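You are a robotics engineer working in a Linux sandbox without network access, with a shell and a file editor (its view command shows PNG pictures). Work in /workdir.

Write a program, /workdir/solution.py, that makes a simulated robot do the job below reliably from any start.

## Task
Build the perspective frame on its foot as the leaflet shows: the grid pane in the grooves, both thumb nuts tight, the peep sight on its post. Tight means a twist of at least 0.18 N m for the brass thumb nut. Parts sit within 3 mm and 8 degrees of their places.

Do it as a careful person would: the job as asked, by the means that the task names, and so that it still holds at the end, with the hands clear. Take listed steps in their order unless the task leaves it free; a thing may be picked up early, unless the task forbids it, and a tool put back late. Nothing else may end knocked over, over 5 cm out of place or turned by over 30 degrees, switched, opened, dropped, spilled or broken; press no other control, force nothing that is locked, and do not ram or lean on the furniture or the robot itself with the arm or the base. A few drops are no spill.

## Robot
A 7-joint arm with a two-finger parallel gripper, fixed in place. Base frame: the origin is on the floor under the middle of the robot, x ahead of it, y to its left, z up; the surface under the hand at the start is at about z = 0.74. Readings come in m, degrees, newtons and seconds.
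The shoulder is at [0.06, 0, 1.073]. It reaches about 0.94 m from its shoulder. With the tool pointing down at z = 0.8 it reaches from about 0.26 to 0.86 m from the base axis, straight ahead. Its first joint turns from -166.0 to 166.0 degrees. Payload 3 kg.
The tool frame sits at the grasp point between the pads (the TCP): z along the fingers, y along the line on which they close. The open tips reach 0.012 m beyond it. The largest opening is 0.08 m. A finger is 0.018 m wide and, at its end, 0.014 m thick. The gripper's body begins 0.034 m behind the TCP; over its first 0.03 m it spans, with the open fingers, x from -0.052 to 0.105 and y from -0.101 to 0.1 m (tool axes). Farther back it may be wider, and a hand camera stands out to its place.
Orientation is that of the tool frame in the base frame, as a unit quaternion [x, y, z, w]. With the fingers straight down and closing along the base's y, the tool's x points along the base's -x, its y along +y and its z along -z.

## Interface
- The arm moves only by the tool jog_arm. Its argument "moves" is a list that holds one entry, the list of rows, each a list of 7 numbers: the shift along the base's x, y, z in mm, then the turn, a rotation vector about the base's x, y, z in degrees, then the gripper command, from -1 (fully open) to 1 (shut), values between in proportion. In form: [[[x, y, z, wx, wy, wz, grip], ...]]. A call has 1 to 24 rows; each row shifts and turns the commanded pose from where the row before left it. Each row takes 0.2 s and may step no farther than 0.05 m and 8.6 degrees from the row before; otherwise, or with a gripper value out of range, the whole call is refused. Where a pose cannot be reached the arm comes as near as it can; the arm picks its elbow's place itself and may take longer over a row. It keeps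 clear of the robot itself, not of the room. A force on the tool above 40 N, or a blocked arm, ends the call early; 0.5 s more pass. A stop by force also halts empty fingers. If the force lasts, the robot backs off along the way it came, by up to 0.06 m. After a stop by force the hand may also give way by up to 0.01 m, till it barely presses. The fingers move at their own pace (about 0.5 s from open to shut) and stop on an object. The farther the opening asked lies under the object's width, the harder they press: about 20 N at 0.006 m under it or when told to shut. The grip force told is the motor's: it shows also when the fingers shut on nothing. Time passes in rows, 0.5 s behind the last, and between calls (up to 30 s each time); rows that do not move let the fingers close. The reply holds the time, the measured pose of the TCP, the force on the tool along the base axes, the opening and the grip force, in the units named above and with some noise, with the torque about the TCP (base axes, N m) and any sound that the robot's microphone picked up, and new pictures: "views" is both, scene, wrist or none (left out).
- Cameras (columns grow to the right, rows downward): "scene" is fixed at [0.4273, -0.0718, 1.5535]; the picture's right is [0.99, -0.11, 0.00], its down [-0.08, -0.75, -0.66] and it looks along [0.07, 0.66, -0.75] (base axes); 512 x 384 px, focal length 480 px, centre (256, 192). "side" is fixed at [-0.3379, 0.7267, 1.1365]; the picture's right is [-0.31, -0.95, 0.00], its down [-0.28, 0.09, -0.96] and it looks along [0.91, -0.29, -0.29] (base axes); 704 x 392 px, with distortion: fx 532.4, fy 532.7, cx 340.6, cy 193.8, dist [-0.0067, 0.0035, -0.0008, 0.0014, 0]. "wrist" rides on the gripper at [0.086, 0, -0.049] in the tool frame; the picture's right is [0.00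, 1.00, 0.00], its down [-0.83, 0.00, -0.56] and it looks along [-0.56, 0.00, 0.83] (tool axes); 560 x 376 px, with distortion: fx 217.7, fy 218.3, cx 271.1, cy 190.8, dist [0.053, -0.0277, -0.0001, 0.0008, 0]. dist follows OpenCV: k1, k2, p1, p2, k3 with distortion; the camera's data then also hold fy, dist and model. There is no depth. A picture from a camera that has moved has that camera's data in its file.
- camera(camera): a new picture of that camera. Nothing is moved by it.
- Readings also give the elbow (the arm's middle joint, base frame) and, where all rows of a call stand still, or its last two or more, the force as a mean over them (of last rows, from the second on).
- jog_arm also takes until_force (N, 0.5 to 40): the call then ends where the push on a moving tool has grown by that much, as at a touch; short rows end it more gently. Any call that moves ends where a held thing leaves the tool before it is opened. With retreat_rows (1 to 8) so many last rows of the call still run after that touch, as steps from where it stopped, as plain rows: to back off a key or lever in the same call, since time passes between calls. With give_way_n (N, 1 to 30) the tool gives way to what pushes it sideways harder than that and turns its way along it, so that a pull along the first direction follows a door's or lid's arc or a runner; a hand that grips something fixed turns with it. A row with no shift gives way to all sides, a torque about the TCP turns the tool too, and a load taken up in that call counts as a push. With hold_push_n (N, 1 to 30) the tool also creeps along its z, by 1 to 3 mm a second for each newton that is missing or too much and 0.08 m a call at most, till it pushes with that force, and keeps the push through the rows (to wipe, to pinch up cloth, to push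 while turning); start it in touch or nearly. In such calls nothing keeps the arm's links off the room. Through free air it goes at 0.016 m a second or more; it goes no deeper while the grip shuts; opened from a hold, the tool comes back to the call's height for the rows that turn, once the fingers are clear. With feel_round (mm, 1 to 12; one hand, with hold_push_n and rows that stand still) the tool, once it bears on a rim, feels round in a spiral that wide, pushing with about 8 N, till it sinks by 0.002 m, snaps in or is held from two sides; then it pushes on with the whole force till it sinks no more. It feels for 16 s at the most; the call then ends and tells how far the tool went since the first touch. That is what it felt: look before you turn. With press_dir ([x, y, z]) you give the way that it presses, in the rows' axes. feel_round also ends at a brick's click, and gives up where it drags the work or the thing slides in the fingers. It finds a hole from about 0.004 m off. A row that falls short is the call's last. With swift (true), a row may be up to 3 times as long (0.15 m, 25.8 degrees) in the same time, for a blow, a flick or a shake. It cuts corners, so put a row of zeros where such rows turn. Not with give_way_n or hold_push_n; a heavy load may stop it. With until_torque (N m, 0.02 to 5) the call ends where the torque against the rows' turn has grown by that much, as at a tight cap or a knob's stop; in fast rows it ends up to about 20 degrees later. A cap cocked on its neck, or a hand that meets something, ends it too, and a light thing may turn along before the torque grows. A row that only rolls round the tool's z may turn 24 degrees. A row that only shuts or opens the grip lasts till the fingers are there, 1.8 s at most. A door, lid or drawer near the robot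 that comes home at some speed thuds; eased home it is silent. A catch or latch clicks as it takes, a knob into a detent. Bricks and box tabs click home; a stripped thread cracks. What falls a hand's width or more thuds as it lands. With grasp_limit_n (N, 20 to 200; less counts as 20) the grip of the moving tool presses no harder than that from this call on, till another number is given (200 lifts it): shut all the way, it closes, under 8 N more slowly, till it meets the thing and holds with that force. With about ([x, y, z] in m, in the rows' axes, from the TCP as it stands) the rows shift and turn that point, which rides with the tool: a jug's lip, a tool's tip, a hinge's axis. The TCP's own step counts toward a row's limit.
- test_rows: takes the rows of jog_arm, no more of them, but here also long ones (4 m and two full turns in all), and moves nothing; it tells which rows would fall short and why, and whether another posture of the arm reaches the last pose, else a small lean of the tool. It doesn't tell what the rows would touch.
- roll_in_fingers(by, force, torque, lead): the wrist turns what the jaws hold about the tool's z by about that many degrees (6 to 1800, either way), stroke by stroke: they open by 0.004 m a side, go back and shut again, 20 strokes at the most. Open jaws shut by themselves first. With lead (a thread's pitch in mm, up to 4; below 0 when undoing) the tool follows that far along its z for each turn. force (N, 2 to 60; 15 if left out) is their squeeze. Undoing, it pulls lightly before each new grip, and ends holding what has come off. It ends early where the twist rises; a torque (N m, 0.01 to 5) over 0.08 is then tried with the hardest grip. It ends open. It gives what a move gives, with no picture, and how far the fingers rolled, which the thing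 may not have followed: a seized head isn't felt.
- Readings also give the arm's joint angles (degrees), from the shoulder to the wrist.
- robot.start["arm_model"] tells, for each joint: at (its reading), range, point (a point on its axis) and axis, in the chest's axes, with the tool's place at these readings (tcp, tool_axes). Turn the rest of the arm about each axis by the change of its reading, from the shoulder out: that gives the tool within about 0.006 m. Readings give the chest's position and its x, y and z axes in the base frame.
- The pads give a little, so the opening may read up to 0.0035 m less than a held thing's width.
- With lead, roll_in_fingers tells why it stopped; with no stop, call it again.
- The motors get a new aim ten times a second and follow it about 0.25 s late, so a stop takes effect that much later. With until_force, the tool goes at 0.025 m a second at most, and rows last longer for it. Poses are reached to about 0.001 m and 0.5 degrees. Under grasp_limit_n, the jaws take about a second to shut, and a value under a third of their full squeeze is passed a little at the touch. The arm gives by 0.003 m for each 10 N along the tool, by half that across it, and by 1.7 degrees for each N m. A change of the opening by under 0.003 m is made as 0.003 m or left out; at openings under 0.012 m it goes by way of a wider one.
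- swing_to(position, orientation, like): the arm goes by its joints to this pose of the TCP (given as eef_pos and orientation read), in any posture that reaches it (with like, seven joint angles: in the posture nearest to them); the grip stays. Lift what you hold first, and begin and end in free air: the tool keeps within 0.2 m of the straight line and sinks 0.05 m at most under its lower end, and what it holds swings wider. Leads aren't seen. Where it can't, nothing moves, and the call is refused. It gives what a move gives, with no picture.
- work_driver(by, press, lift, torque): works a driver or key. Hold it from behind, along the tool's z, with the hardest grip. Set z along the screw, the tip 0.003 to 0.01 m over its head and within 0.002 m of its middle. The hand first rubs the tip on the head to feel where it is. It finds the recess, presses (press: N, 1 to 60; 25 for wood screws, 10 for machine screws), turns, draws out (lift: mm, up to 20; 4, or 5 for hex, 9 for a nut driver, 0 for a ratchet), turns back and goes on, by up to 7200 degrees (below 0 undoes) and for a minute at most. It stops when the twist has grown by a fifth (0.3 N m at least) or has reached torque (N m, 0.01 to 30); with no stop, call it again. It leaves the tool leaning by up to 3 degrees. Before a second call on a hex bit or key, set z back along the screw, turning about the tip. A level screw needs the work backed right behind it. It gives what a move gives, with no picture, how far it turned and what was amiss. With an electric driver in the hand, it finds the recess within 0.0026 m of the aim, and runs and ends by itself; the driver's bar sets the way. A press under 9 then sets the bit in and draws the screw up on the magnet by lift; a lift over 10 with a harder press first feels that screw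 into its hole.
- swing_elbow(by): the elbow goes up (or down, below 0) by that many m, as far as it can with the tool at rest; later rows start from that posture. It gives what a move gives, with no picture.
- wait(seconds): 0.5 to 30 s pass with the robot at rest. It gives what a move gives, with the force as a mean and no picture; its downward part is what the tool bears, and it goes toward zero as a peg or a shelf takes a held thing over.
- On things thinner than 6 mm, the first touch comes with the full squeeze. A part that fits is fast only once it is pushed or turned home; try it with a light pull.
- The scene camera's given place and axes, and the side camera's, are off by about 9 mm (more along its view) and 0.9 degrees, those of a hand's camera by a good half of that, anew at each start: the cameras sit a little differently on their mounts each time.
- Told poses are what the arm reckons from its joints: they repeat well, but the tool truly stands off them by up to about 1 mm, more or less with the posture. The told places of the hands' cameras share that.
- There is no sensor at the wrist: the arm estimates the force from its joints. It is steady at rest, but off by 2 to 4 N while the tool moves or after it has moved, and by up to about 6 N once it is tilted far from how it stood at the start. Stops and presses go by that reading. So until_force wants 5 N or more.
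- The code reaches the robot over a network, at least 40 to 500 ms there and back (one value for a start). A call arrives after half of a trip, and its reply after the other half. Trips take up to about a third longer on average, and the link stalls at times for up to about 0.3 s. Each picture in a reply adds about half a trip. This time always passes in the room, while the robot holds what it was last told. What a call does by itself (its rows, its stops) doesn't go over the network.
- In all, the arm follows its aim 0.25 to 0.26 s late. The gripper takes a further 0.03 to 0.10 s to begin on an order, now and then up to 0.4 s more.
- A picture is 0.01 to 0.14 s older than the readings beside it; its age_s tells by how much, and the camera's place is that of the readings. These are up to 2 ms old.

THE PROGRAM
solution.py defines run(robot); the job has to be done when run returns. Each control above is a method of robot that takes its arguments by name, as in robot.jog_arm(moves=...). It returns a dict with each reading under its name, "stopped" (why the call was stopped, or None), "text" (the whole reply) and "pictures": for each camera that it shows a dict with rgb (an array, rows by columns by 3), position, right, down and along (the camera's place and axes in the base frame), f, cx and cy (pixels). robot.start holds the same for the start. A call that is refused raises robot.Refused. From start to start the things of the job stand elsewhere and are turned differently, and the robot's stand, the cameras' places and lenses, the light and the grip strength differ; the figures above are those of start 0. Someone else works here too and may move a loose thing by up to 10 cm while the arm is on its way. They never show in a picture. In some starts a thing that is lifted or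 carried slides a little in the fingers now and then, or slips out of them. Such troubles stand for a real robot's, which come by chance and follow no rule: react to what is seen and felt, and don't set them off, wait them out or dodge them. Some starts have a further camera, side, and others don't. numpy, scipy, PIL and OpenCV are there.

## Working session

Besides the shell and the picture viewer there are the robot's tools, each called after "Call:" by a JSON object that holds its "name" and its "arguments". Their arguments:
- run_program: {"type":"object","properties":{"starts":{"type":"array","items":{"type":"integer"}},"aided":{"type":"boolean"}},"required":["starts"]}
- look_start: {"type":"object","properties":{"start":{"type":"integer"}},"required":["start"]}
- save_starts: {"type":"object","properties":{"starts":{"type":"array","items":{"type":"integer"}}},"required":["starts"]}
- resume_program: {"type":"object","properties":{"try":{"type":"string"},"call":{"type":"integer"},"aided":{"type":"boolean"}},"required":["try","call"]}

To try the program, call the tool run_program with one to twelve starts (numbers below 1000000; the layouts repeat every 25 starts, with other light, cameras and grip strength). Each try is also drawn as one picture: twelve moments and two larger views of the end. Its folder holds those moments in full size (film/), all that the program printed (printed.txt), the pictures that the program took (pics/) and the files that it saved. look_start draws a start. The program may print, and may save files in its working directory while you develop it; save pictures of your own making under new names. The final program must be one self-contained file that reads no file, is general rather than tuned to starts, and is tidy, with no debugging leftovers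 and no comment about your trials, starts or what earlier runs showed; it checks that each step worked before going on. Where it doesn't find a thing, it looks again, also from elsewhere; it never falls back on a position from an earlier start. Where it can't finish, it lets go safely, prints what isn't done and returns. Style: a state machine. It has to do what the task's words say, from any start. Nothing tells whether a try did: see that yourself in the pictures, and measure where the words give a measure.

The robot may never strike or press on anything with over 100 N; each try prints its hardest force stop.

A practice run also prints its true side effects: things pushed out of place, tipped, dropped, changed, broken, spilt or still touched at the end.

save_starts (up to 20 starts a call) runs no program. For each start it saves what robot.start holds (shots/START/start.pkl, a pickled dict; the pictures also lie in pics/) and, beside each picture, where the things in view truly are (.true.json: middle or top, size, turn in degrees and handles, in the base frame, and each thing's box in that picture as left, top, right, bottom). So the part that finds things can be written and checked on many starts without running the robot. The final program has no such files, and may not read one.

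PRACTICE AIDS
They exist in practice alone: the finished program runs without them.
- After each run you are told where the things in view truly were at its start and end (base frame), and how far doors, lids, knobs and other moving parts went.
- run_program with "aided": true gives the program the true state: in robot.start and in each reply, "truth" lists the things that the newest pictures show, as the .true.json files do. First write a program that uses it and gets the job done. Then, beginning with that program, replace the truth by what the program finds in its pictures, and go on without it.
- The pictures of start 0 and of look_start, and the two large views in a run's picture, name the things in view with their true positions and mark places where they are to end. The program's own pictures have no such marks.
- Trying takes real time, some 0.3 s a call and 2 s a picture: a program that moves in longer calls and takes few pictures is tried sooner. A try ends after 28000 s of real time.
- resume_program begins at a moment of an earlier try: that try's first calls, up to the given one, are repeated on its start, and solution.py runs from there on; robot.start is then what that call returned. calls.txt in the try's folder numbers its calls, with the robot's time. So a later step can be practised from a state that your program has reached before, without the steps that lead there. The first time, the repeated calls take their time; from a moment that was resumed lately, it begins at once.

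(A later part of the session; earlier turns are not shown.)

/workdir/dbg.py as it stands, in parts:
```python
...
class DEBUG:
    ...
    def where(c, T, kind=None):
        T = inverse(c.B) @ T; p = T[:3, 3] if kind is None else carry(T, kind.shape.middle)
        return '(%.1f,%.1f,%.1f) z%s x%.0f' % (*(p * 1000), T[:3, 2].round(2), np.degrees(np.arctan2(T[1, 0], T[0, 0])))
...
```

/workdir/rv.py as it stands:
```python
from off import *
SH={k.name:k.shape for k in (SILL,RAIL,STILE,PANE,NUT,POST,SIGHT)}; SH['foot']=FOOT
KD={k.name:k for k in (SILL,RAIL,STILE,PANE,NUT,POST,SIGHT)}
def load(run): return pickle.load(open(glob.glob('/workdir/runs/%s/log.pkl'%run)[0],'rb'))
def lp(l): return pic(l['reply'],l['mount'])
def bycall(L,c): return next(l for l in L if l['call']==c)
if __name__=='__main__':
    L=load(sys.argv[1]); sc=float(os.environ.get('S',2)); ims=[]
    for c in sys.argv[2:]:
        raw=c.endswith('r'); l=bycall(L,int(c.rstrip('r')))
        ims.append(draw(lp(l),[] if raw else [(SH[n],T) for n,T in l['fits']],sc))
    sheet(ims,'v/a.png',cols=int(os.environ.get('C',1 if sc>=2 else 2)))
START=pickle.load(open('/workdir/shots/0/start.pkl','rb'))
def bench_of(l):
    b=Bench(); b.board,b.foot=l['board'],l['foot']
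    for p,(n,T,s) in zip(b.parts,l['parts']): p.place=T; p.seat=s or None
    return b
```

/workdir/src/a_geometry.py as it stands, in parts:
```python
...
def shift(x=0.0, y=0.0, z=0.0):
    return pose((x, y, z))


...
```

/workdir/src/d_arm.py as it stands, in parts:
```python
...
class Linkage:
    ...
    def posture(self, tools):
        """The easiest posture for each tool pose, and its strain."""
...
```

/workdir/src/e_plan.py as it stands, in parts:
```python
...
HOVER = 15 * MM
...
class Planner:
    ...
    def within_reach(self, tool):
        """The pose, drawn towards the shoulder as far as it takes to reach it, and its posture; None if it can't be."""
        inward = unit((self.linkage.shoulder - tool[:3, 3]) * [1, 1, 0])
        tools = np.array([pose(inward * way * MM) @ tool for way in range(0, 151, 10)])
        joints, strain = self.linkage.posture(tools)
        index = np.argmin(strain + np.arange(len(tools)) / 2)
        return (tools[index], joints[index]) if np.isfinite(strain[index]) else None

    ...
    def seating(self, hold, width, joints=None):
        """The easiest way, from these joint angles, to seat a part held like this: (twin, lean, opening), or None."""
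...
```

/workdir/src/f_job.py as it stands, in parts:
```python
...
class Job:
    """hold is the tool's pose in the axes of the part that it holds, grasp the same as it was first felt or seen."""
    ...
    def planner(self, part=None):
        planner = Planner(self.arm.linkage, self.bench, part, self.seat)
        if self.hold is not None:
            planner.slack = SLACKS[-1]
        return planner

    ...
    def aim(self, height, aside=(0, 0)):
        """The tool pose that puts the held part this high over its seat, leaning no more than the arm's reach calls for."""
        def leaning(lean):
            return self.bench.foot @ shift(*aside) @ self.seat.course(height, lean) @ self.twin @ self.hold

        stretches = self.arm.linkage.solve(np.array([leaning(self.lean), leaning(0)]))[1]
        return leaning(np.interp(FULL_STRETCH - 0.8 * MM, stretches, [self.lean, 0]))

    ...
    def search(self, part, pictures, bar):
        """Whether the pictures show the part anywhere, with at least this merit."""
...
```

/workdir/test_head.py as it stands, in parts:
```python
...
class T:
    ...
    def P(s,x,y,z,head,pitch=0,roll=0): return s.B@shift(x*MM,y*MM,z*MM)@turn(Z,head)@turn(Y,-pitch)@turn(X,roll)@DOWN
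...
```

```bash
cd /workdir && sed -n '/== carry the grid pane/,/== choose/p' runs/033_start304/debug.txt | cut -c1-185 | sed 's/ T \[[^]]*\]//' | head -75
```

```text
== carry the grid pane call 251 real 1121
  seating 6.0 0.014 (49.8,59.5,148.0) z[-0.13  0.04 -0.99] x-180
  REFUSED it found no way there; nothing moved
   .252 t636 [140.6  65.3 274.9] F [-1.6  0.6 -2.9] op 3.8 21 q [ 41  53  -6  49   5  66 -30]  
   .253 t642 [ 83.5  16.1 386.3] F [-0.2  0.1 -1.2] op 3.8 21 q [ 47  42 -13  51  13  81  39]  
   .254 t646 [ 48.3 -28.3 452.3] F [-0.6 -0.6 -2.3] op 3.8 21 q [ 51  34 -17  53  17  90  83]  
   .255 t654 [ 49.8  51.6 272.9] F [ 0.3 -1.3 -0.5] op 3.8 21 q [ 47  58 -13  38  19  81  82]  
   .256 t656 [ 49.7  51.6 272.6] F [ 0.3 -1.3 -0.5] op 3.8 21 q [ 47  58 -13  38  19  81  82]  
      truth grid pane [ -0.5  54.8 228.4] yaw -180 tilt 4
  hold 0.62 [-0.00 0.08 0.13 | -0.01 -0.57 0.02] slid 0.62 [-0.00 0.08 0.13 | -0.01 -0.57 0.02] 
  foot 0.95 164 [-0.04 0.44 -0.21 | 0.02 -0.01 -0.05]
  scene steady 0.85 best 0.87 n223 [-0.18 0.03 -1.47 | -0.16 1.07 -0.01]
== slot the grid pane call 257 real 1155
   .258 t658 [ 50.8  52.5 262.3] F [-1.5 -0.5 -2. ] op 3.8 21 q [ 45  61 -11  35  21  82  82]  
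  over     [-2.94 -0.55 2.46 | -0.08 2.43 0.02] h 114.4 (4.4) lean 3.9 t 658 F [-1.5 -0.5 -2. ] 
   .259 t664 [ 51.4  53.6 255.8] F [-1.8 -1.1 -1.2] op 3.8 21 q [ 45  62 -11  34  21  82  82]  
  first    [-2.67 0.24 2.54 | -0.07 2.60 0.04] h 107.9 (-2.1) lean 3.7 t 664 F [-1.8 -1.1 -1.2] 
   .260 t665 [ 55.3  52.9 255.4] F [-2.3  0.1 -0.9] op 3.8 21 q [ 45  62 -11  34  21  82  82]  
  pushed   [1.29 -0.46 2.58 | -0.05 2.60 0.04] h 107.5 (-2.5) lean 3.7 t 665 F [-2.3  0.1 -0.9] 
   .261 t671 [ 51.1  53.3 253.2] F [-0.7 -1.  -1.8] op 3.8 21 q [ 46  61 -12  36  19  81  83]  
  second   [1.17 -0.27 0.36 | -0.11 0.19 0.06] h 105.3 (-4.7) lean 3.6 t 671 F [-0.7 -1.  -1.8] 
   .262 t674 [ 53.6  57.3 246.9] F [ 4.5 -3.7  7.4] op 4.2 21 q [ 46  61 -12  37  20  79  82]  
  entered  [3.49 -1.36 0.42 | -0.04 0.30 -0.03] h 99.0 (-11.0) lean 4.8 t 674 F [ 4.5 -3.7  7.4] 
   .263 t675 [ 53.5  57.2 247.1] F [ 3.7 -3.8  6. ] op 4.2 21 q [ 46  61 -12  36  19  79  82]  
   .264 t677 [ 56.4  57.  240.9] F [ 0.9 -3.1 -0.7] op 3.8 20 q [ 45  64 -12  33  19  81  83] stopped in row 4: the force on the tool changed by as much as was ask
  lowered  [6.69 -4.39 0.28 | -1.03 0.04 -0.27] h 93.0 (-17.0) lean 4.8 t 677 F [ 0.9 -3.1 -0.7]  the force on the tool changed by
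   .265 t678 [ 57.6  56.2 238.6] F [ 1.1 -2.3  0.1] op 3.8 21 q [ 45  64 -11  34  19  81  83] stopped in row 3: the force on the tool changed by as much as was ask
  lowered  [6.86 -5.34 0.90 | -1.21 0.68 -0.33] h 90.7 (-19.3) lean 4.7 t 678 F [ 1.1 -2.3  0.1]  the force on the tool changed by
SETBACK the grid pane does not go into its grooves 
== recover the grid pane call 265 real 1193
   .266 t680 [ 57.8  54.4 252.4] F [-1.7  3.3 -6.7] op 3.8 21 q [44 65 -8 29 16 84 84]  ['out of reach, approached as far as the arm can: row 1 (row 1: the arm is 
== examine the grid pane call 266 real 1197
== regrip the grid pane call 266 real 1197
  standing (0.0,-128.0,12.0) z[-0. -0.  1.] x0 (-49.7,-128.0,111.1) z[ 0.13 -0.   -0.99] x-0
   .267 t681 [ 56.6  17.3 286.7] F [-1.8  8.6 -1.5] op 4.8 21 q [ 52  44 -19  62  23  73  77]  
   .268 t686 [ -50.2 -128.   170.9] F [ 0.1  0.4 -0.6] op 3.8 21 q [ 51  26   3 108 -12  48 -73]  
   .269 t688 [ -49.4 -128.2  140.8] F [-1.6 -0.6 -0.4] op 3.8 21 q [ 51  28   3 108 -12  45 -72]  
   .270 t690 [ -49.7 -128.2  121.4] F [-1.7  0.7  0.5] op 3.8 21 q [ 51  30   3 108 -13  43 -72]  
   .271 t692 [ -49.2 -127.7  112. ] F [-0.4 -1.5  1.5] op 3.8 21 q [ 53  32   1 108 -12  42 -72] stopped in row 7: the force on the tool changed by as much as was 
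   .272 t694 [ -49.5 -128.1  111.8] F [ 0.1 -1.5  0.1] op 12.8 0 q [ 53  32   1 108 -12  42 -72]  
   .273 t695 [   8.1 -128.3  111. ] F [-2.3 -0.3  0.2] op 12.8 0 q [ 42  30   5 111  -4  39 -85]  
   .274 t696 [   8.3 -128.5  110.9] F [-2.3 -0.1  0.3] op 3.8 20 q [ 42  30   5 111  -4  39 -85]  
   .275 t698 [   8.3 -128.5  110.9] F [-2.2 -0.2  0.3] op 3.8 21 q [ 42  30   5 111  -4  39 -85]  
      truth grooved stile [ 91.4  62.  109.4] yaw 25 tilt 180
      truth grid pane [  -1.1 -128.3   66.4] yaw 0 tilt 0
  along -0.50
   .276 t699 [   8.1 -128.   140.8] F [-1.1 -0.9 -2.1] op 3.8 21 q [ 42  27   6 110  -4  42 -85]  
== carry the grid pane call 276 real 1228
  seating 6.0 0.014 (8.7,59.9,147.6) z[-0.    0.04 -1.  ] x-0
   .277 t700 [   8.3 -128.3  170.8] F [-1.6 -0.6 -2.4] op 3.8 21 q [ 41  24   6 110  -4  46 -86]  
   .278 t702 [  9.5  22.8 301.9] F [-1.6 -0.5 -1.2] op 3.8 22 q [ 44  44   4  58  -3  73 -87]  
   .279 t705 [  8.6  52.4 271.9] F [-1.8 -1.  -0.1] op 3.8 20 q [ 45  58   4  39  -4  79 -87]  
   .280 t706 [  8.7  52.5 272.1] F [-1.9 -0.6 -0.3] op 3.8 21 q [ 45  58   4  39  -4  79 -87]  
  hold 0.56 [0.13 -0.02 0.22 | -0.34 -0.01 0.01] slid 0.56 [0.13 -0.02 0.22 | -0.34 -0.01 0.01] 
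  foot 0.96 210 [-0.62 0.17 -0.06 | 0.01 0.00 0.15]
  scene steady 0.83 best 0.85 n189 [-0.53 -0.06 -2.59 | 0.29 -0.07 -0.01]
== slot the grid pane call 281 real 1241
   .282 t709 [  9.5  53.9 264.5] F [-1.3 -0.6 -1.6] op 3.8 21 q [ 44  60   5  37  -2  80 -88]  
  over     [-2.59 0.10 0.65 | -0.08 2.46 -0.13] h 116.8 (6.8) lean 3.7 t 709 F [-1.3 -0.6 -1.6] 
   .283 t715 [  9.8  53.5 256.1] F [-1.1 -0.4 -1. ] op 3.8 21 q [ 44  60   6  38  -2  79 -88]  
  first    [-2.72 -0.93 0.73 | -0.15 2.69 -0.03] h 108.4 (-1.6) lean 3.4 t 715 F [-1.1 -0.4 -1. ] 
   .284 t716 [ 12.6  54.7 257.5] F [-4.  -0.7 -0.9] op 3.8 21 q [ 44  61   6  36  -2  80 -88]  
  pushed   [0.03 0.52 0.66 | -0.09 2.74 -0.03] h 109.8 (-0.2) lean 3.4 t 716 F [-4.  -0.7 -0.9] 
   .285 t722 [  9.2  54.  253.5] F [-1.6 -0.6 -0.8] op 3.8 21 q [ 45  59   4  39  -4  78 -87]  
  second   [1.19 0.21 0.20 | 0.26 0.10 -0.06] h 105.8 (-4.2) lean 3.3 t 722 F [-1.6 -0.6 -0.8] 
   .286 t725 [  8.   58.2 242.9] F [-2.1 -4.1  0.5] op 3.8 21 q [ 45  61   4  37  -4  78 -88]  
  entered  [0.08 -2.79 0.16 | -0.44 0.04 0.45] h 95.2 (-14.8) lean 4.4 t 725 F [-2.1 -4.1  0.5] 
   .287 t727 [  9.5  58.1 228. ] F [ 1.1 -2.5 -0.5] op 3.8 20 q [ 45  63   5  36  -4  78 -88] stopped in row 6: the force on the tool changed by as much as was ask
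  lowered  [1.20 -3.05 0.17 | -0.57 0.23 0.29] h 80.3 (-29.7) lean 3.9 t 727 F [ 1.1 -2.5 -0.5]  the force on the tool changed by
   .288 t732 [  7.6  57.9 146.9] F [-3.2  1.1  0.4] op 3.8 21 q [ 45  68   5  38  -5  72 -87] stopped in row 20: the force on the tool changed by as much as was as
  lowered  [-0.03 -2.84 0.06 | -0.40 -0.18 -0.42] h -0.8 (-110.8) lean 2.1 t 732 F [-3.2  1.1  0.4] : the force on the tool changed b
   .289 t733 [  8.1  59.8 146.4] F [-0.7 -1.6  0.1] op 13.8 0 q [ 45  70   5  34  -5  74 -87]  
   .290 t734 [  8.   58.1 192.4] F [-1.4 -1.  -0.1] op 13.8 0 q [ 45  68   5  32  -5  78 -87]  
== inspect the grid pane call 290 real 1291
   .291 t735 [  8.   57.9 191.9] F [-1.5 -0.9  0.6] op 13.8 0 q [ 45  68   5  32  -5  78 -87]  
```

```bash
cd /workdir && grep "^   \.\(27[5-9]\|20[1-5]\) " runs/033_start300/debug.txt | cut -c1-140; cat > t33.py <<'EOF'
from rv import *
import re
def state(run,key):
    S=pickle.load(open('runs/%s/snaps.pkl'%run,'rb')); s=S[key]
    job=Job(types.SimpleNamespace(start=START,Refused=KeyError)); DEBUG.verbose=False
    vars(job).update(s['fields']); b=job.bench; b.board,b.foot=s['board'],s['foot']; DEBUG.B=b.board
    for p,(T,k) in zip(b.parts,s['parts']): p.place,p.seat=T,None if k is None else job.seats[k]
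    job.seat=job.seats[s['seat']]; job.part=b.parts[s['part']]
    job.arm.aim=job.arm.pose=s['aim']
    l=next(l for l in open('runs/%s/debug.txt'%run) if l.startswith('   .%d '%key[0]))
    job.arm.joints=np.array(re.search(r' q \[(.*?)\]',l).group(1).split(),float); job.arm.opening=float(re.search(r' op (\S+)',l).group(1))/1000
    return job
if __name__=='__main__':
  for call in (279,210):
    job=state('033_start300',(call,'carry')); arm=job.arm
    job.twin,job.lean,job.release=job.planner(job.part).seating(job.hold,job.width,arm.joints)
    goal=job.aim(job.seat.depth+HOVER); P=job.planner()
    print(arm.joints, arm.linkage.posture(goal))
    for end in (arm.aim,goal):
        for r in (0,.03,.07,.12,.18,.25):
            w=P.within_reach(shift(z=r)@end); print(r,w and (DEBUG.where(w[0]),w[1].round()))
EOF
python t33.py 2>&1 | tail -32
```

```text
   .201 t771 [ -0.2 -67.7 107.7] F [ 1.5  0.9 -2.4] T [-0.19  0.04 -0.04] op 19.5 0 q [ 52  33   0 107  -1  40  98]  
   .202 t777 [ -0.1 -68.1 138.1] F [ 0.2 -0.6 -1.7] T [ 0.18 -0.1  -0.03] op 19.5 0 q [ 52  30   0 107   0  43  98]  
   .203 t783 [  93.2 -198.   314.5] F [ 1.3  1.8 -0.1] T [ 0.23  0.31 -0.21] op 19.5 0 q [ 113  -50  -73  148 -103   35 -110]  
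   .204 t785 [  94.  -198.    65.8] F [ 2.   1.4 -0.7] T [ 0.2   0.28 -0.13] op 19.5 0 q [ 140  -66 -114  142 -154   43  -84]  
   .205 t786 [  93.8 -198.1   65.7] F [ 1.8  1.1 -0.2] T [ 0.18  0.3  -0.15] op 37.4 0 q [ 140  -66 -114  142 -154   43  -84]  
   .275 t950 [-195.   -22.    77.3] F [2.8 0.8 0.3] T [ 0.26  0.28 -0.23] op 38.0 0 q [ 70  47   2  92 -77  40 -61]  
   .276 t951 [-195.2  -21.8   57.6] F [ 0.4  2.9 -1.6] T [ 0.02  0.11 -0.53] op 38.0 0 q [ 71  50   1  90 -78  39 -59]  
   .277 t953 [-195.5  -22.    32.5] F [0.7 2.1 0.2] T [ 0.06  0.09 -0.35] op 38.0 0 q [ 71  53   1  88 -79  39 -57]  
   .278 t954 [-195.3  -22.    32.4] F [1.  1.8 0.1] T [ 0.08  0.1  -0.33] op 19.5 35 q [ 71  53   1  88 -79  39 -58]  
   .279 t956 [-195.2  -22.5   77.8] F [ 1.1  1.8 -0.6] T [ 0.04  0.23 -0.46] op 19.5 35 q [ 70  47   2  92 -77  40 -61]  
   .0 t0 [ 182.4  465.4 1037.4] F [0. 0. 0.] T [0. 0. 0.] op 80.0 0 q [ 75  -9   0 134   0  55  75]  
[ 70.  47.   2.  92. -77.  40. -61.] (array([[ -16.3 ,   61.55,   66.96,  124.63, -145.33,   42.97,  101.51]]), array([3.49]))
0 ('(-195.3,-22.3,77.3) z[ 0.37  0.63 -0.69] x60', array([ 72.,  47.,   0.,  92., -76.,  39., -61.]))
0.03 ('(-195.3,-22.3,107.3) z[ 0.37  0.63 -0.69] x60', array([ 72.,  44.,   0.,  93., -74.,  39., -64.]))
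0.07 ('(-195.3,-22.3,147.3) z[ 0.37  0.63 -0.69] x60', array([ 72.,  39.,   0.,  95., -71.,  40., -68.]))
0.12 ('(-195.3,-22.3,197.3) z[ 0.37  0.63 -0.69] x60', array([ 72.,  34.,   0.,  97., -66.,  42., -73.]))
0.18 ('(-195.3,-22.4,257.3) z[ 0.37  0.63 -0.69] x60', array([ 73.,  29.,   0.,  97., -62.,  44., -79.]))
0.25 ('(-195.3,-22.4,327.3) z[ 0.37  0.63 -0.69] x60', array([ 73.,  24.,   0.,  95., -56.,  48., -87.]))
0 ('(0.2,-79.8,118.7) z[ 0.    0.79 -0.61] x-90', array([ -16.,   62.,   67.,  125., -145.,   43.,  102.]))
0.03 ('(0.2,-79.8,148.7) z[ 0.    0.79 -0.61] x-90', array([ -19.,   60.,   71.,  126., -141.,   43.,   99.]))
0.07 ('(2.8,-99.6,188.7) z[ 0.    0.79 -0.61] x-90', array([ -25.,   57.,   77.,  131., -136.,   43.,   96.]))
0.12 None
0.18 None
0.25 None
[ 140.  -66. -114.  142. -154.   43.  -84.] (array([[ -16.41,   61.49,   67.05,  124.75, -145.07,   42.97,  101.33]]), array([3.47]))
0 ('(93.5,-199.3,65.2) z[ 0.02  0.73 -0.69] x88', array([ -37.,   60.,   64.,  142., -154.,   40.,  -78.]))
0.03 ('(93.5,-199.4,95.2) z[ 0.02  0.73 -0.69] x88', array([ -41.,   59.,   69.,  144., -149.,   40.,  -81.]))
0.07 ('(93.5,-199.4,135.2) z[ 0.02  0.73 -0.69] x88', array([ -46.,   57.,   76.,  146., -142.,   39.,  -86.]))
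0.12 ('(93.5,-199.4,185.2) z[ 0.02  0.73 -0.69] x88', array([ -52.,   55.,   84.,  148., -132.,   38.,  -93.]))
0.18 None
0.25 ('(93.5,-199.4,315.2) z[ 0.02  0.73 -0.69] x88', array([ 115.,  -55.,  -73.,  149., -104.,   39., -112.]))
0 ('(0.2,-80.4,119.0) z[ 0.    0.79 -0.61] x-90', array([ -16.,   61.,   67.,  125., -145.,   43.,  101.]))
0.03 ('(0.2,-80.5,149.0) z[ 0.    0.79 -0.61] x-90', array([ -19.,   60.,   71.,  126., -141.,   43.,   98.]))
0.07 ('(4.1,-110.2,189.0) z[ 0.    0.79 -0.61] x-90', array([ -27.,   57.,   78.,  133., -136.,   44.,   96.]))
0.12 None
0.18 None
0.25 None
```

```bash
cd /workdir; wc -l src/*.py dbg.py; cat build.sh; cat dbg.py; cat src/a_geometry.py
```

```text
   247 src/a_geometry.py
   226 src/b_models.py
   425 src/c_vision.py
   166 src/d_arm.py
   349 src/e_plan.py
   640 src/f_job.py
    71 dbg.py
  2124 total
#!/bin/bash
cd /workdir
cat src/a_geometry.py dbg.py src/[b-z]_*.py > solution.py && python -c "import solution"
import pickle, time, sys, os
np.set_printoptions(precision=2, suppress=True, linewidth=220)
class DEBUG:
    B = np.eye(4); log = []; verbose = True; out = None; calls = 0; pics = 0; last = {}; fits = []; curves = []
    @classmethod
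    def say(c, *a):
        if c.out is None: c.out = open('debug.txt', 'w')
        print(*a, file=c.out, flush=True)
    @classmethod
    def reply(c, arm):
        c.calls += 1
        if c.calls > 900: c.save(); raise SystemExit
        if not c.verbose: return
        l = arm.reply; o = inverse(c.B) @ arm.pose; R = c.B[:3, :3].T
        skip = ('time_s','eef_pos','orientation','ft_force','ft_torque','opening','grip_force','joint angles','elbow','chest position','chest axes',"joints allow a turn about the tool's z of",'mean force','stops so far','truth')
        extra = [x[:200] for x in l['text'].split('\n') if x.split(':')[0] not in skip and not x.startswith(('picture','wrist','scene','side'))]
        c.say('   .%d t%.0f' % (c.calls - 1, l['time_s']), (o[:3, 3] * 1000).round(1), 'F', (R @ arm.force).round(1), 'T', R @ arm.torque, 'op %.1f %.0f' % (l['opening'] * 1000, l['grip_force']), 'q', arm.joints.round().astype(int), (l['stopped'] or '')[:90], extra or '')
    @classmethod
    def step(c, s): return '[%.2f %.2f %.2f | %.2f %.2f %.2f]' % (*(s[:3] * 1000), *np.degrees(s[3:]))
    @classmethod
    def where(c, T, kind=None):
        T = inverse(c.B) @ T; p = T[:3, 3] if kind is None else carry(T, kind.shape.middle)
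        return '(%.1f,%.1f,%.1f) z%s x%.0f' % (*(p * 1000), T[:3, 2].round(2), np.degrees(np.arctan2(T[1, 0], T[0, 0])))
    @classmethod
    def state(c, job, state):
        c.say('==', state.__name__, job.seat and job.seat.name, 'call', c.calls - 1, 'real %.0f' % (time.time() - c.born))
        ix = lambda l, v: l.index(v) if v in l else None
        d = {k: v for k, v in vars(job).items() if isinstance(v, (np.ndarray, float, int, type(None), str))}
        c.snaps[c.calls - 1, state.__name__] = dict(fields=d, seat=ix(job.seats, job.seat), part=ix(job.bench.parts, job.part), board=job.bench.board, foot=job.bench.foot, parts=[(p.place, ix(job.seats, p.seat)) for p in job.bench.parts], aim=job.arm.aim, squeeze=job.arm.squeeze, state=state.__name__, call=c.calls - 1)
        pickle.dump(c.snaps, open('snaps.pkl', 'wb'))
        if c.stop and c.stop(job, state): c.save(); raise SystemExit
    snaps = {}; snap = None; stop = None; born = time.time()
    @classmethod
    def late(c):
        late = time.time() - c.born > 1900
        if late: c.say('LATE')
        return late
    @classmethod
    def setback(c, e):
        import traceback
        c.say('SETBACK', e, traceback.format_exc() if isinstance(e, ValueError) else '')
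    @classmethod
    def resume(c, job):
        if c.snap is None: return None
        import base64
        s = pickle.loads(base64.b64decode(c.snap)); vars(job).update(s['fields']); b = job.bench
        b.board, b.foot = s['board'], s['foot']; c.B = b.board; c.calls = s['call'] + 1
        for p, (T, k) in zip(b.parts, s['parts']): p.place, p.seat = T, None if k is None else job.seats[k]
        job.seat = None if s['seat'] is None else job.seats[s['seat']]; job.part = None if s['part'] is None else b.parts[s['part']]
        job.arm.aim, job.arm.squeeze = s['aim'], s['squeeze']
        return getattr(job, s['state'])
    @classmethod
    def err(c, job, tag):
        h = job.height(); e = offset(job.aim(h) @ inverse(job.twin @ job.hold), job.arm.pose @ inverse(job.hold) @ inverse(job.twin))
        c.say('  %-8s' % tag, c.step(e), 'h %.1f (%.1f) lean %.1f t %.0f F' % (h * 1000, (h - job.seat.depth) * 1000, angle_between((job.aim(h) @ inverse(job.twin @ job.hold))[:3, 2], Z), job.arm.reply['time_s']), (c.B[:3, :3].T @ job.arm.force).round(1), job.arm.stopped[17:50])
    @classmethod
    def picture(c, job):
        r = job.arm.reply; c.pics += 1
        c.log.append(dict(call=c.calls - 1, reply={k: r[k] for k in ('pictures', 'eef_pos', 'orientation', 'opening', 'truth') if k in r}, mount=job.mount, hold=job.hold, seat=job.seat and job.seat.name, board=job.bench.board, foot=job.bench.foot, pale=job.pale, parts=[(p.kind.name, p.place, bool(p.seat)) for p in job.bench.parts], fits=[]))
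        if job.pale is not None:
            for t in r.get('truth', []):
                p = carry(inverse(c.B), np.array(t['centre'])) * 1000; old = c.last.setdefault(t['name'], [])
                if 'board' not in t['name'] and all(np.linalg.norm(p - q) > 1.6 for q in old):
                    old.append(p); c.say('      truth', t['name'], p.round(1), 'yaw %.0f tilt %d' % ((t['yaw'] + 225) % 360 - 180, t['tilt']))
    @classmethod
    def fit(c, picture, things):
        names = {k.shape: k.name for k in (SILL, RAIL, STILE, PANE, NUT, POST, SIGHT)}
        if c.log: c.log[-1]['fits'] += [(names.get(s, 'foot'), T) for s, T in things]
    @classmethod
    def save(c):
        pickle.dump(c.log, open('log.pkl', 'wb'))
import contextlib
import functools
import itertools
import math
import operator

import cv2
import numpy as np
from scipy import ndimage
from scipy.spatial import cKDTree
from scipy.spatial.transform import Rotation

MM = 1e-3
X, Y, Z = np.eye(3)


# --------------------------------------------------------------------------------------
# Poses (4 x 4 matrices, metres) and solids
# --------------------------------------------------------------------------------------
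def pose(position=(0, 0, 0), rotation=None):
    matrix = np.eye(4)
    matrix[:3, 3] = position
    if rotation is not None:
        matrix[:3, :3] = rotation
    return matrix


def shift(x=0.0, y=0.0, z=0.0):
    return pose((x, y, z))


def turn(axis, degrees):
    vector = np.asarray(axis, float) * math.radians(degrees)
    return pose(rotation=cv2.Rodrigues(vector)[0])


def inverse(matrix):
    return np.linalg.inv(matrix)


def carry(matrix, points):
    """Points moved by a pose, or by each of a stack of poses."""
    if matrix.ndim > 2:
        return points @ np.swapaxes(matrix[..., :3, :3], -1, -2) + matrix[..., None, :3, 3]
    return points @ matrix[:3, :3].T + matrix[:3, 3]


def stack(positions, rotation_vectors):
    poses = np.tile(np.eye(4), (len(positions), 1, 1))
    poses[:, :3, :3] = Rotation.from_rotvec(rotation_vectors).as_matrix()
    poses[:, :3, 3] = positions
    return poses


def rotation_vector(rotation):
    return Rotation.from_matrix(rotation[:3, :3]).as_rotvec()


def slant(tools):
    """How far the fingers point away from straight down, in degrees."""
    return np.degrees(np.arccos(np.clip(-tools[..., 2, 2], -1, 1)))


def nudge(matrix, step):
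    """The pose shifted by step[:3] and turned by step[3:], both in its own axes."""
    return matrix @ pose(step[:3], cv2.Rodrigues(np.array(step[3:], float))[0])


def offset(first, second):
    """The step that nudges the first pose onto the second."""
    between = inverse(first) @ second
    return np.r_[between[:3, 3], rotation_vector(between)]


def unit(vector):
    return vector / np.maximum(np.linalg.norm(vector, axis=-1, keepdims=True), 1e-12)


def angle_between(first, second):
    return math.degrees(math.acos(np.clip(unit(first) @ unit(second), -1, 1)))


def ramp(value, low, high):
    return np.clip((value - low) / (high - low), 0, 1)


def rectangle(x0, x1, y0, y1):
    return np.array([[x0, y0], [x1, y0], [x1, y1], [x0, y1]], float)


def centred(width, depth, x=0.0, y=0.0):
    return rectangle(x - width / 2, x + width / 2, y - depth / 2, y + depth / 2)


def ring(diameter, x=0.0, y=0.0, sides=20):
    angles = np.arange(sides) * 2 * np.pi / sides
    return np.c_[x + diameter / 2 * np.cos(angles), y + diameter / 2 * np.sin(angles)]


ALONG_X = pose(rotation=np.c_[Y, Z, X])
ALONG_Y = pose(rotation=np.c_[X, Z, -Y])


class Shape:
    """A rigid thing as convex solids plus the lines that show on it. Sizes are given in mm.

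    gloom is the brightness under which edges on it count for less, as they might be mere grain.
    """

    def __init__(self, spacing=2.0, gloom=20):
        self.spacing, self.gloom = spacing, gloom
        self.solids = []
        self.corners = []
        self.lines = []

    def solid(self, outline, low, high, frame=np.eye(4)):
        sides = np.roll(outline, -1, 0) - outline
        outward = unit(np.c_[sides[:, 1], -sides[:, 0], np.zeros(len(sides))])
        normals = np.vstack([outward, Z, -Z]) @ frame[:3, :3].T
        reach = np.r_[np.sum(outward[:, :2] * outline, 1), high, -low] * MM
        self.solids.append((normals, reach + normals @ frame[:3, 3]))
        corners = np.vstack([np.c_[outline, np.full(len(outline), z)] for z in (low, high)])
        self.corners.append(carry(frame, corners * MM))
        return self

    def line(self, start, end, first, second, frame=np.eye(4), kind=0):
        """A line between two faces. Kind 0 is a crease, 1 shows only in outline, 2 is a dark stroke, 3 a hole's rim."""
        start, end = np.array(start, float), np.array(end, float)
        count = max(1, round(np.linalg.norm(end - start) / self.spacing))
        points = start + (np.arange(count)[:, None] + 0.5) / count * (end - start)
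        axes = np.array([unit(end - start), first, second]) @ frame[:3, :3].T
        self.lines.append(np.c_[carry(frame, points * MM), np.tile(np.r_[axes.ravel(), kind], (count, 1))])
        return self

    def mark(self, outline, level, facing=1, frame=np.eye(4), kind=0):
        for start, end in zip(outline, np.roll(outline, -1, 0)):
            self.line((*start, level), (*end, level), facing * Z, facing * Z, frame, kind)
        return self

    def bore(self, diameter, x, y, low, high, frame=np.eye(4)):
        outline = ring(diameter, x, y, 12)
        return self.mark(outline, high, 1, frame, 3).mark(outline, low, -1, frame, 3)

    def prism(self, outline, low, high, frame=np.eye(4), pieces=None, ends=(True, True)):
        for piece in [outline] if pieces is None else pieces:
            self.solid(piece, low, high, frame)
        following = np.roll(outline, -1, 0)
        sides = following - outline
        outward = unit(np.c_[sides[:, 1], -sides[:, 0], np.zeros(len(sides))])
        for k, (start, end) in enumerate(zip(outline, following)):
            for level, cap, shown in ((low, -Z, ends[0]), (high, Z, ends[1])):
                if shown:
                    self.line((*start, level), (*end, level), outward[k], cap, frame)
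            rounded = outward[k] @ outward[k - 1] > 0.8
            self.line((*start, low), (*start, high), outward[k], outward[k - 1], frame, int(rounded))
        return self

    def finish(self):
        table = np.vstack(self.lines) if self.lines else np.zeros((0, 13))
        self.points, self.tangents, self.first, self.second = (table[:, k:k + 3] for k in (0, 3, 6, 9))
        self.kinds = table[:, 12].astype(int)
        self.hull = np.vstack(self.corners) if self.corners else self.points
        self.middle = (self.hull.min(0) + self.hull.max(0)) / 2
        self.radius = np.linalg.norm(self.hull - self.middle, axis=1).max()
        return self

    def blocks(self, eye, points, margin=0.25 * MM):
        """Which of the points this shape hides from the eye (both in the shape's own axes)."""
        hidden = np.zeros(len(points), bool)
        rays = points - eye
        along = np.clip(rays @ (self.middle - eye) / np.sum(rays * rays, 1), 0, 1)
        near = np.flatnonzero(np.linalg.norm(eye + along[:, None] * rays - self.middle, axis=1) < self.radius + abs(margin))
        if not len(near):
            return hidden
        for normals, reach in self.solids:
            slope = rays[near] @ normals.T
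            slope[np.abs(slope) < 1e-12] = 1e-12
            meet = (reach - margin - normals @ eye) / slope
            enter = np.where(slope < 0, meet, 0).max(1)
            leave = np.where(slope > 0, meet, 1).min(1)
            hidden[near] |= enter < leave
        return hidden

    def holds(self, points, margin=0.0):
        """Which of the points (in the shape's own axes) lie inside it, or within the margin of it."""
        inside = np.zeros(points.shape[:-1], bool)
        for normals, reach in self.solids:
            inside |= (points @ normals.T - reach).max(-1) < margin
        return inside

    def skin(self, spacing, depth=0.0):
        """Points spread over the surface, moved inward by depth."""
        found = []
        for (normals, reach), corners in zip(self.solids, self.corners):
            low, high = corners.min(0) + depth, corners.max(0) - depth
            steps = [np.linspace(a, b, max(2, math.ceil((b - a) / spacing) + 1)) for a, b in zip(low, high)]
            grid = np.stack(np.meshgrid(*steps), -1).reshape(-1, 3)
            beyond = grid @ normals.T - reach + depth
            outmost = beyond.max(1)
            near = np.abs(outmost) < spacing / 2
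            grid = grid[near] - normals[beyond[near].argmax(1)] * outmost[near, None]
            found.append(grid[(grid @ normals.T - reach + depth).max(1) < 0.3 * MM])
        return np.vstack(found)


class Relief:
    """The height of things over the table, on a millimetre grid in the board's axes."""

    SIZE = np.array([1200, 900])

    def __init__(self, board, things):
        self.back = inverse(board)
        self.heights = np.zeros(self.SIZE, np.float32)
        self.layers = {0: self.heights}
        for shape, place in things:
            for solid, corners in zip(shape.solids, shape.corners):
                self.add(*solid, corners, self.back @ place)

    def cells(self, points):
        return np.clip(np.rint(points[..., :2] / MM + self.SIZE / 2).astype(int), 0, self.SIZE - 1)

    def add(self, normals, reach, corners, place):
        cells = self.cells(carry(place, corners))
        low, high = cells.min(0), cells.max(0) + 1
        normals = normals @ place[:3, :3].T
        xs, ys = ((np.arange(low[k], high[k]) - self.SIZE[k] / 2) * MM for k in (0, 1))
        top, bottom = np.full((len(xs), len(ys)), np.inf), -np.inf
        for (x, y, z), limit in zip(normals, reach + normals @ place[:3, 3]):
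            level = (limit - x * xs[:, None] - y * ys) / math.copysign(max(abs(z), 1e-6), z)
            top, bottom = (np.minimum(top, level), bottom) if math.copysign(1, z) > 0 else (top, np.maximum(bottom, level))
        patch = self.heights[low[0]:high[0], low[1]:high[1]]
        patch[:] = np.where(top > bottom, np.maximum(patch, top), patch)

    def gaps(self, points, berth=0):
        """How high points lie over whatever stands within berth (mm) of them."""
        if berth not in self.layers:
            form = cv2.MORPH_ELLIPSE if berth < 12 else cv2.MORPH_RECT
            self.layers[berth] = cv2.dilate(self.heights, cv2.getStructuringElement(form, (2 * berth + 1,) * 2))
        points = carry(self.back, points)
        cells = self.cells(points)
        return points[..., 2] - self.layers[berth][cells[..., 0], cells[..., 1]]

    def settle(self, places, points):
        """The poses raised or lowered until the points (in their axes) just touch what is under them."""
        places = places.copy()
        places[..., 2, 3] -= self.gaps(carry(places, points)).min(-1)
        return places
```

```bash
cd /workdir; cat src/d_arm.py
```

```text
# --------------------------------------------------------------------------------------
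# The arm: its joints, and the moves that it is asked to make
# --------------------------------------------------------------------------------------
UPPER_ARM = np.array([0.0825, 0.0, 0.316])
FOREARM = np.array([-0.0825, 0.0, 0.384])
WRIST_OFFSET = 0.088
HAND_LENGTH = 0.207
FULL_STRETCH = 0.7175
FULL_OPENING = 0.08


def about(axis, angles):
    """A stack of rotation matrices, one for each angle (radians)."""
    return Rotation.from_rotvec(np.asarray(angles)[:, None] * axis).as_matrix()


def roll_bend_roll(rotations):
    return np.c_[np.arctan2(rotations[:, 1, 2], rotations[:, 0, 2]),
                 np.arccos(np.clip(rotations[:, 2, 2], -1, 1)),
                 np.arctan2(rotations[:, 2, 1], -rotations[:, 2, 0])]


class Linkage:
    """Forward and inverse kinematics for stacks of poses. Joint angles are in degrees."""

    def __init__(self, start):
        model = start["arm_model"]
        self.shoulder = np.array(start["chest position"]) + model["point"][0]
        self.low, self.high = np.array(model["range"]).T

    def forward(self, joints):
        """The tool poses, elbows and wrists at these joint angles."""
        q = np.radians(np.atleast_2d(joints)).T
        upper = about(Z, q[0]) @ about(Y, q[1]) @ about(Z, q[2])
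        lower = upper @ about(Y, q[3])
        hand = lower @ about(Z, q[4]) @ about(Y, q[5])
        elbow = self.shoulder + upper @ UPPER_ARM
        wrist = elbow + lower @ FOREARM
        tools = np.tile(np.eye(4), (len(wrist), 1, 1))
        tools[:, :3, :3] = hand @ about(Z, q[6])
        tools[:, :3, 3] = wrist + hand @ [-WRIST_OFFSET, 0, HAND_LENGTH]
        return tools, elbow, wrist

    def solve(self, tools, swivel=0.0):
        """Joint angles with the elbow swung out by swivel, and how far the wrist is from the shoulder."""
        fingers = tools[:, :3, 2]
        hub = tools[:, :3, 3] - HAND_LENGTH * fingers - self.shoulder
        first, second = np.linalg.norm(UPPER_ARM), np.linalg.norm(FOREARM)
        kinks = math.atan2(UPPER_ARM[0], UPPER_ARM[2]), math.atan2(-FOREARM[0], FOREARM[2])
        along = hub
        for _ in range(6):
            outward = unit(along - np.sum(along * fingers, 1)[:, None] * fingers)
            wrist = hub - WRIST_OFFSET * outward
            stretch = np.linalg.norm(wrist, axis=1)
            bend = np.arccos(np.clip((stretch ** 2 - first ** 2 - second ** 2) / (2 * first * second), -1, 1))
            lift = np.arccos(wrist[:, 2] / stretch) - kinks[0]
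            lift -= np.arctan2(second * np.sin(bend), first + second * np.cos(bend))
            heading = np.arctan2(wrist[:, 1], wrist[:, 0])
            upper = about(unit(wrist), np.radians(swivel + 0 * bend)) @ about(Z, heading) @ about(Y, lift)
            lower = upper @ about(Y, bend + sum(kinks))
            along = lower[:, :, 2]
        base = roll_bend_roll(upper)
        backward = np.cos(base[:, 0] - heading) < 0
        base[backward] = base[backward] * [1, -1, 1] - np.pi * np.sign(base[backward]) * [1, 0, 1]
        joints = np.degrees(np.c_[base, bend + sum(kinks), roll_bend_roll(lower.transpose(0, 2, 1) @ tools[:, :3, :3])])
        middle = (self.low[6] + self.high[6]) / 2
        joints[:, 6] = (joints[:, 6] - middle + 180) % 360 + middle - 180
        settled = np.abs(np.sum(along * np.cross(outward, fingers), 1)) < 0.02
        return joints, np.where(settled, stretch, np.inf)

    def strain(self, joints, stretch):
        """How awkward these postures are: 0 is at ease, infinity is out of reach."""
        room = np.minimum(joints - self.low, self.high - joints).min(1)
        strain = np.maximum(0, (stretch - 0.695) / 0.011) ** 2 + np.maximum(0, (18 - room) / 10) ** 2
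        strain += np.maximum(0, (35 - joints[:, 5]) / 15) ** 2 + np.maximum(0, (np.abs(joints[:, 4]) - 100) / 40) ** 2
        return np.where((stretch < FULL_STRETCH) & (room > 3) & (joints[:, 5] > 14), strain, np.inf)

    def posture(self, tools):
        """The easiest posture for each tool pose, and its strain."""
        tools = np.reshape(tools, (-1, 4, 4))
        joints, stretch = self.solve(tools)
        strain = self.strain(joints, stretch)
        cramped = np.flatnonzero((strain > 1) & (stretch < 0.705))
        for swivel in (30, -30, 55, -55) if len(cramped) else ():
            other, reach = self.solve(tools[cramped], swivel)
            cost = self.strain(other, reach) + abs(swivel) / 25
            better = cost < strain[cramped]
            joints[cramped[better]], strain[cramped[better]] = other[better], cost[better]
        return joints, strain


class Arm:
    """Moves the tool. pose is where it stands, aim where it was last told to stand."""

    ROW_SHIFT = 0.045
    ROW_TURN = 8.3
    ROWS = 24

    def __init__(self, robot):
        self.robot = robot
        self.linkage = Linkage(robot.start)
        self.squeeze = -1.0
        self.read(robot.start)

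    def read(self, reply):
        self.reply = reply
        self.aim = self.pose = pose(reply["eef_pos"], Rotation.from_quat(reply["orientation"]).as_matrix())
        self.joints = np.array(reply["joint angles"], float)
        self.force = np.array(reply["ft_force"], float)
        self.torque = np.array(reply["ft_torque"], float)
        self.opening = reply["opening"]
        self.stopped = reply["stopped"] or ""
        DEBUG.reply(self)  # DEBUG
        return not self.stopped

    def follow(self, way, **options):
        """Runs through these poses, as a rule one to a row. True if nothing stopped it."""
        way = [aim for start, end in zip([self.aim, *way], way) for aim in between(start, end, self.ROW_SHIFT)]
        for first in range(0, len(way), self.ROWS):
            rows, aims = [], [self.aim]
            for goal in way[first:first + self.ROWS]:
                last = aims[-1]
                row = np.r_[(goal - last)[:3, 3] / MM, np.degrees(rotation_vector(goal @ inverse(last)))].round(1)
                rows.append([*row.tolist(), self.squeeze])
                aims.append(pose(last[:3, 3] + row[:3] * MM, cv2.Rodrigues(np.radians(row[3:]))[0] @ last[:3, :3]))
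            arrived = self.read(self.robot.jog_arm(moves=[rows], **options))
            if "on the row's line" in self.stopped:
                passed = [aim for start, end in zip(aims, aims[1:]) for aim in between(start, end, 0.2 * MM)]
                self.aim = min(passed, key=lambda aim: np.linalg.norm((aim - self.pose)[:3, 3]))
            elif arrived:
                self.aim = pose((self.pose if "hold_push_n" in options else aims[-1])[:3, 3], aims[-1][:3, :3])
            if not arrived:
                return False
        return True

    def move(self, goal, pace=ROW_SHIFT, **options):
        return self.follow(between(self.aim, goal, pace), **options)

    def rest(self, rows=1, **options):
        return self.follow([self.aim] * rows, **options)

    def grip(self, opening):
        self.squeeze = float(np.clip(1 - 2 * opening / FULL_OPENING, -1, 1))
        self.rest()

    def swing(self, goal, joints):
        try:
            arrived = self.read(self.robot.swing_to(position=goal[:3, 3].tolist(), like=joints.tolist(),
                                                    orientation=Rotation.from_matrix(goal[:3, :3]).as_quat().tolist()))
        except self.robot.Refused as refusal:
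            DEBUG.say('  REFUSED', refusal)  # DEBUG
            steps = math.ceil(np.abs(joints - self.joints).max() / 3) + 2
            return self.follow([*self.linkage.forward(np.linspace(self.joints, joints, steps))[0][1:-1], goal])
        if arrived:
            self.aim = goal
        return arrived


def between(start, goal, pace):
    """Poses on the straight way to the goal, no further apart than pace or than a row may turn."""
    way, twist = (goal - start)[:3, 3], rotation_vector(goal @ inverse(start))
    count = max(1, math.ceil(max(np.linalg.norm(way) / pace, math.degrees(np.linalg.norm(twist)) / Arm.ROW_TURN) - 1e-6))
    parts = np.arange(1, count + 1)[:, None] / count
    return stack(start[:3, 3] + parts * way, parts * twist) @ pose(rotation=start[:3, :3])
```

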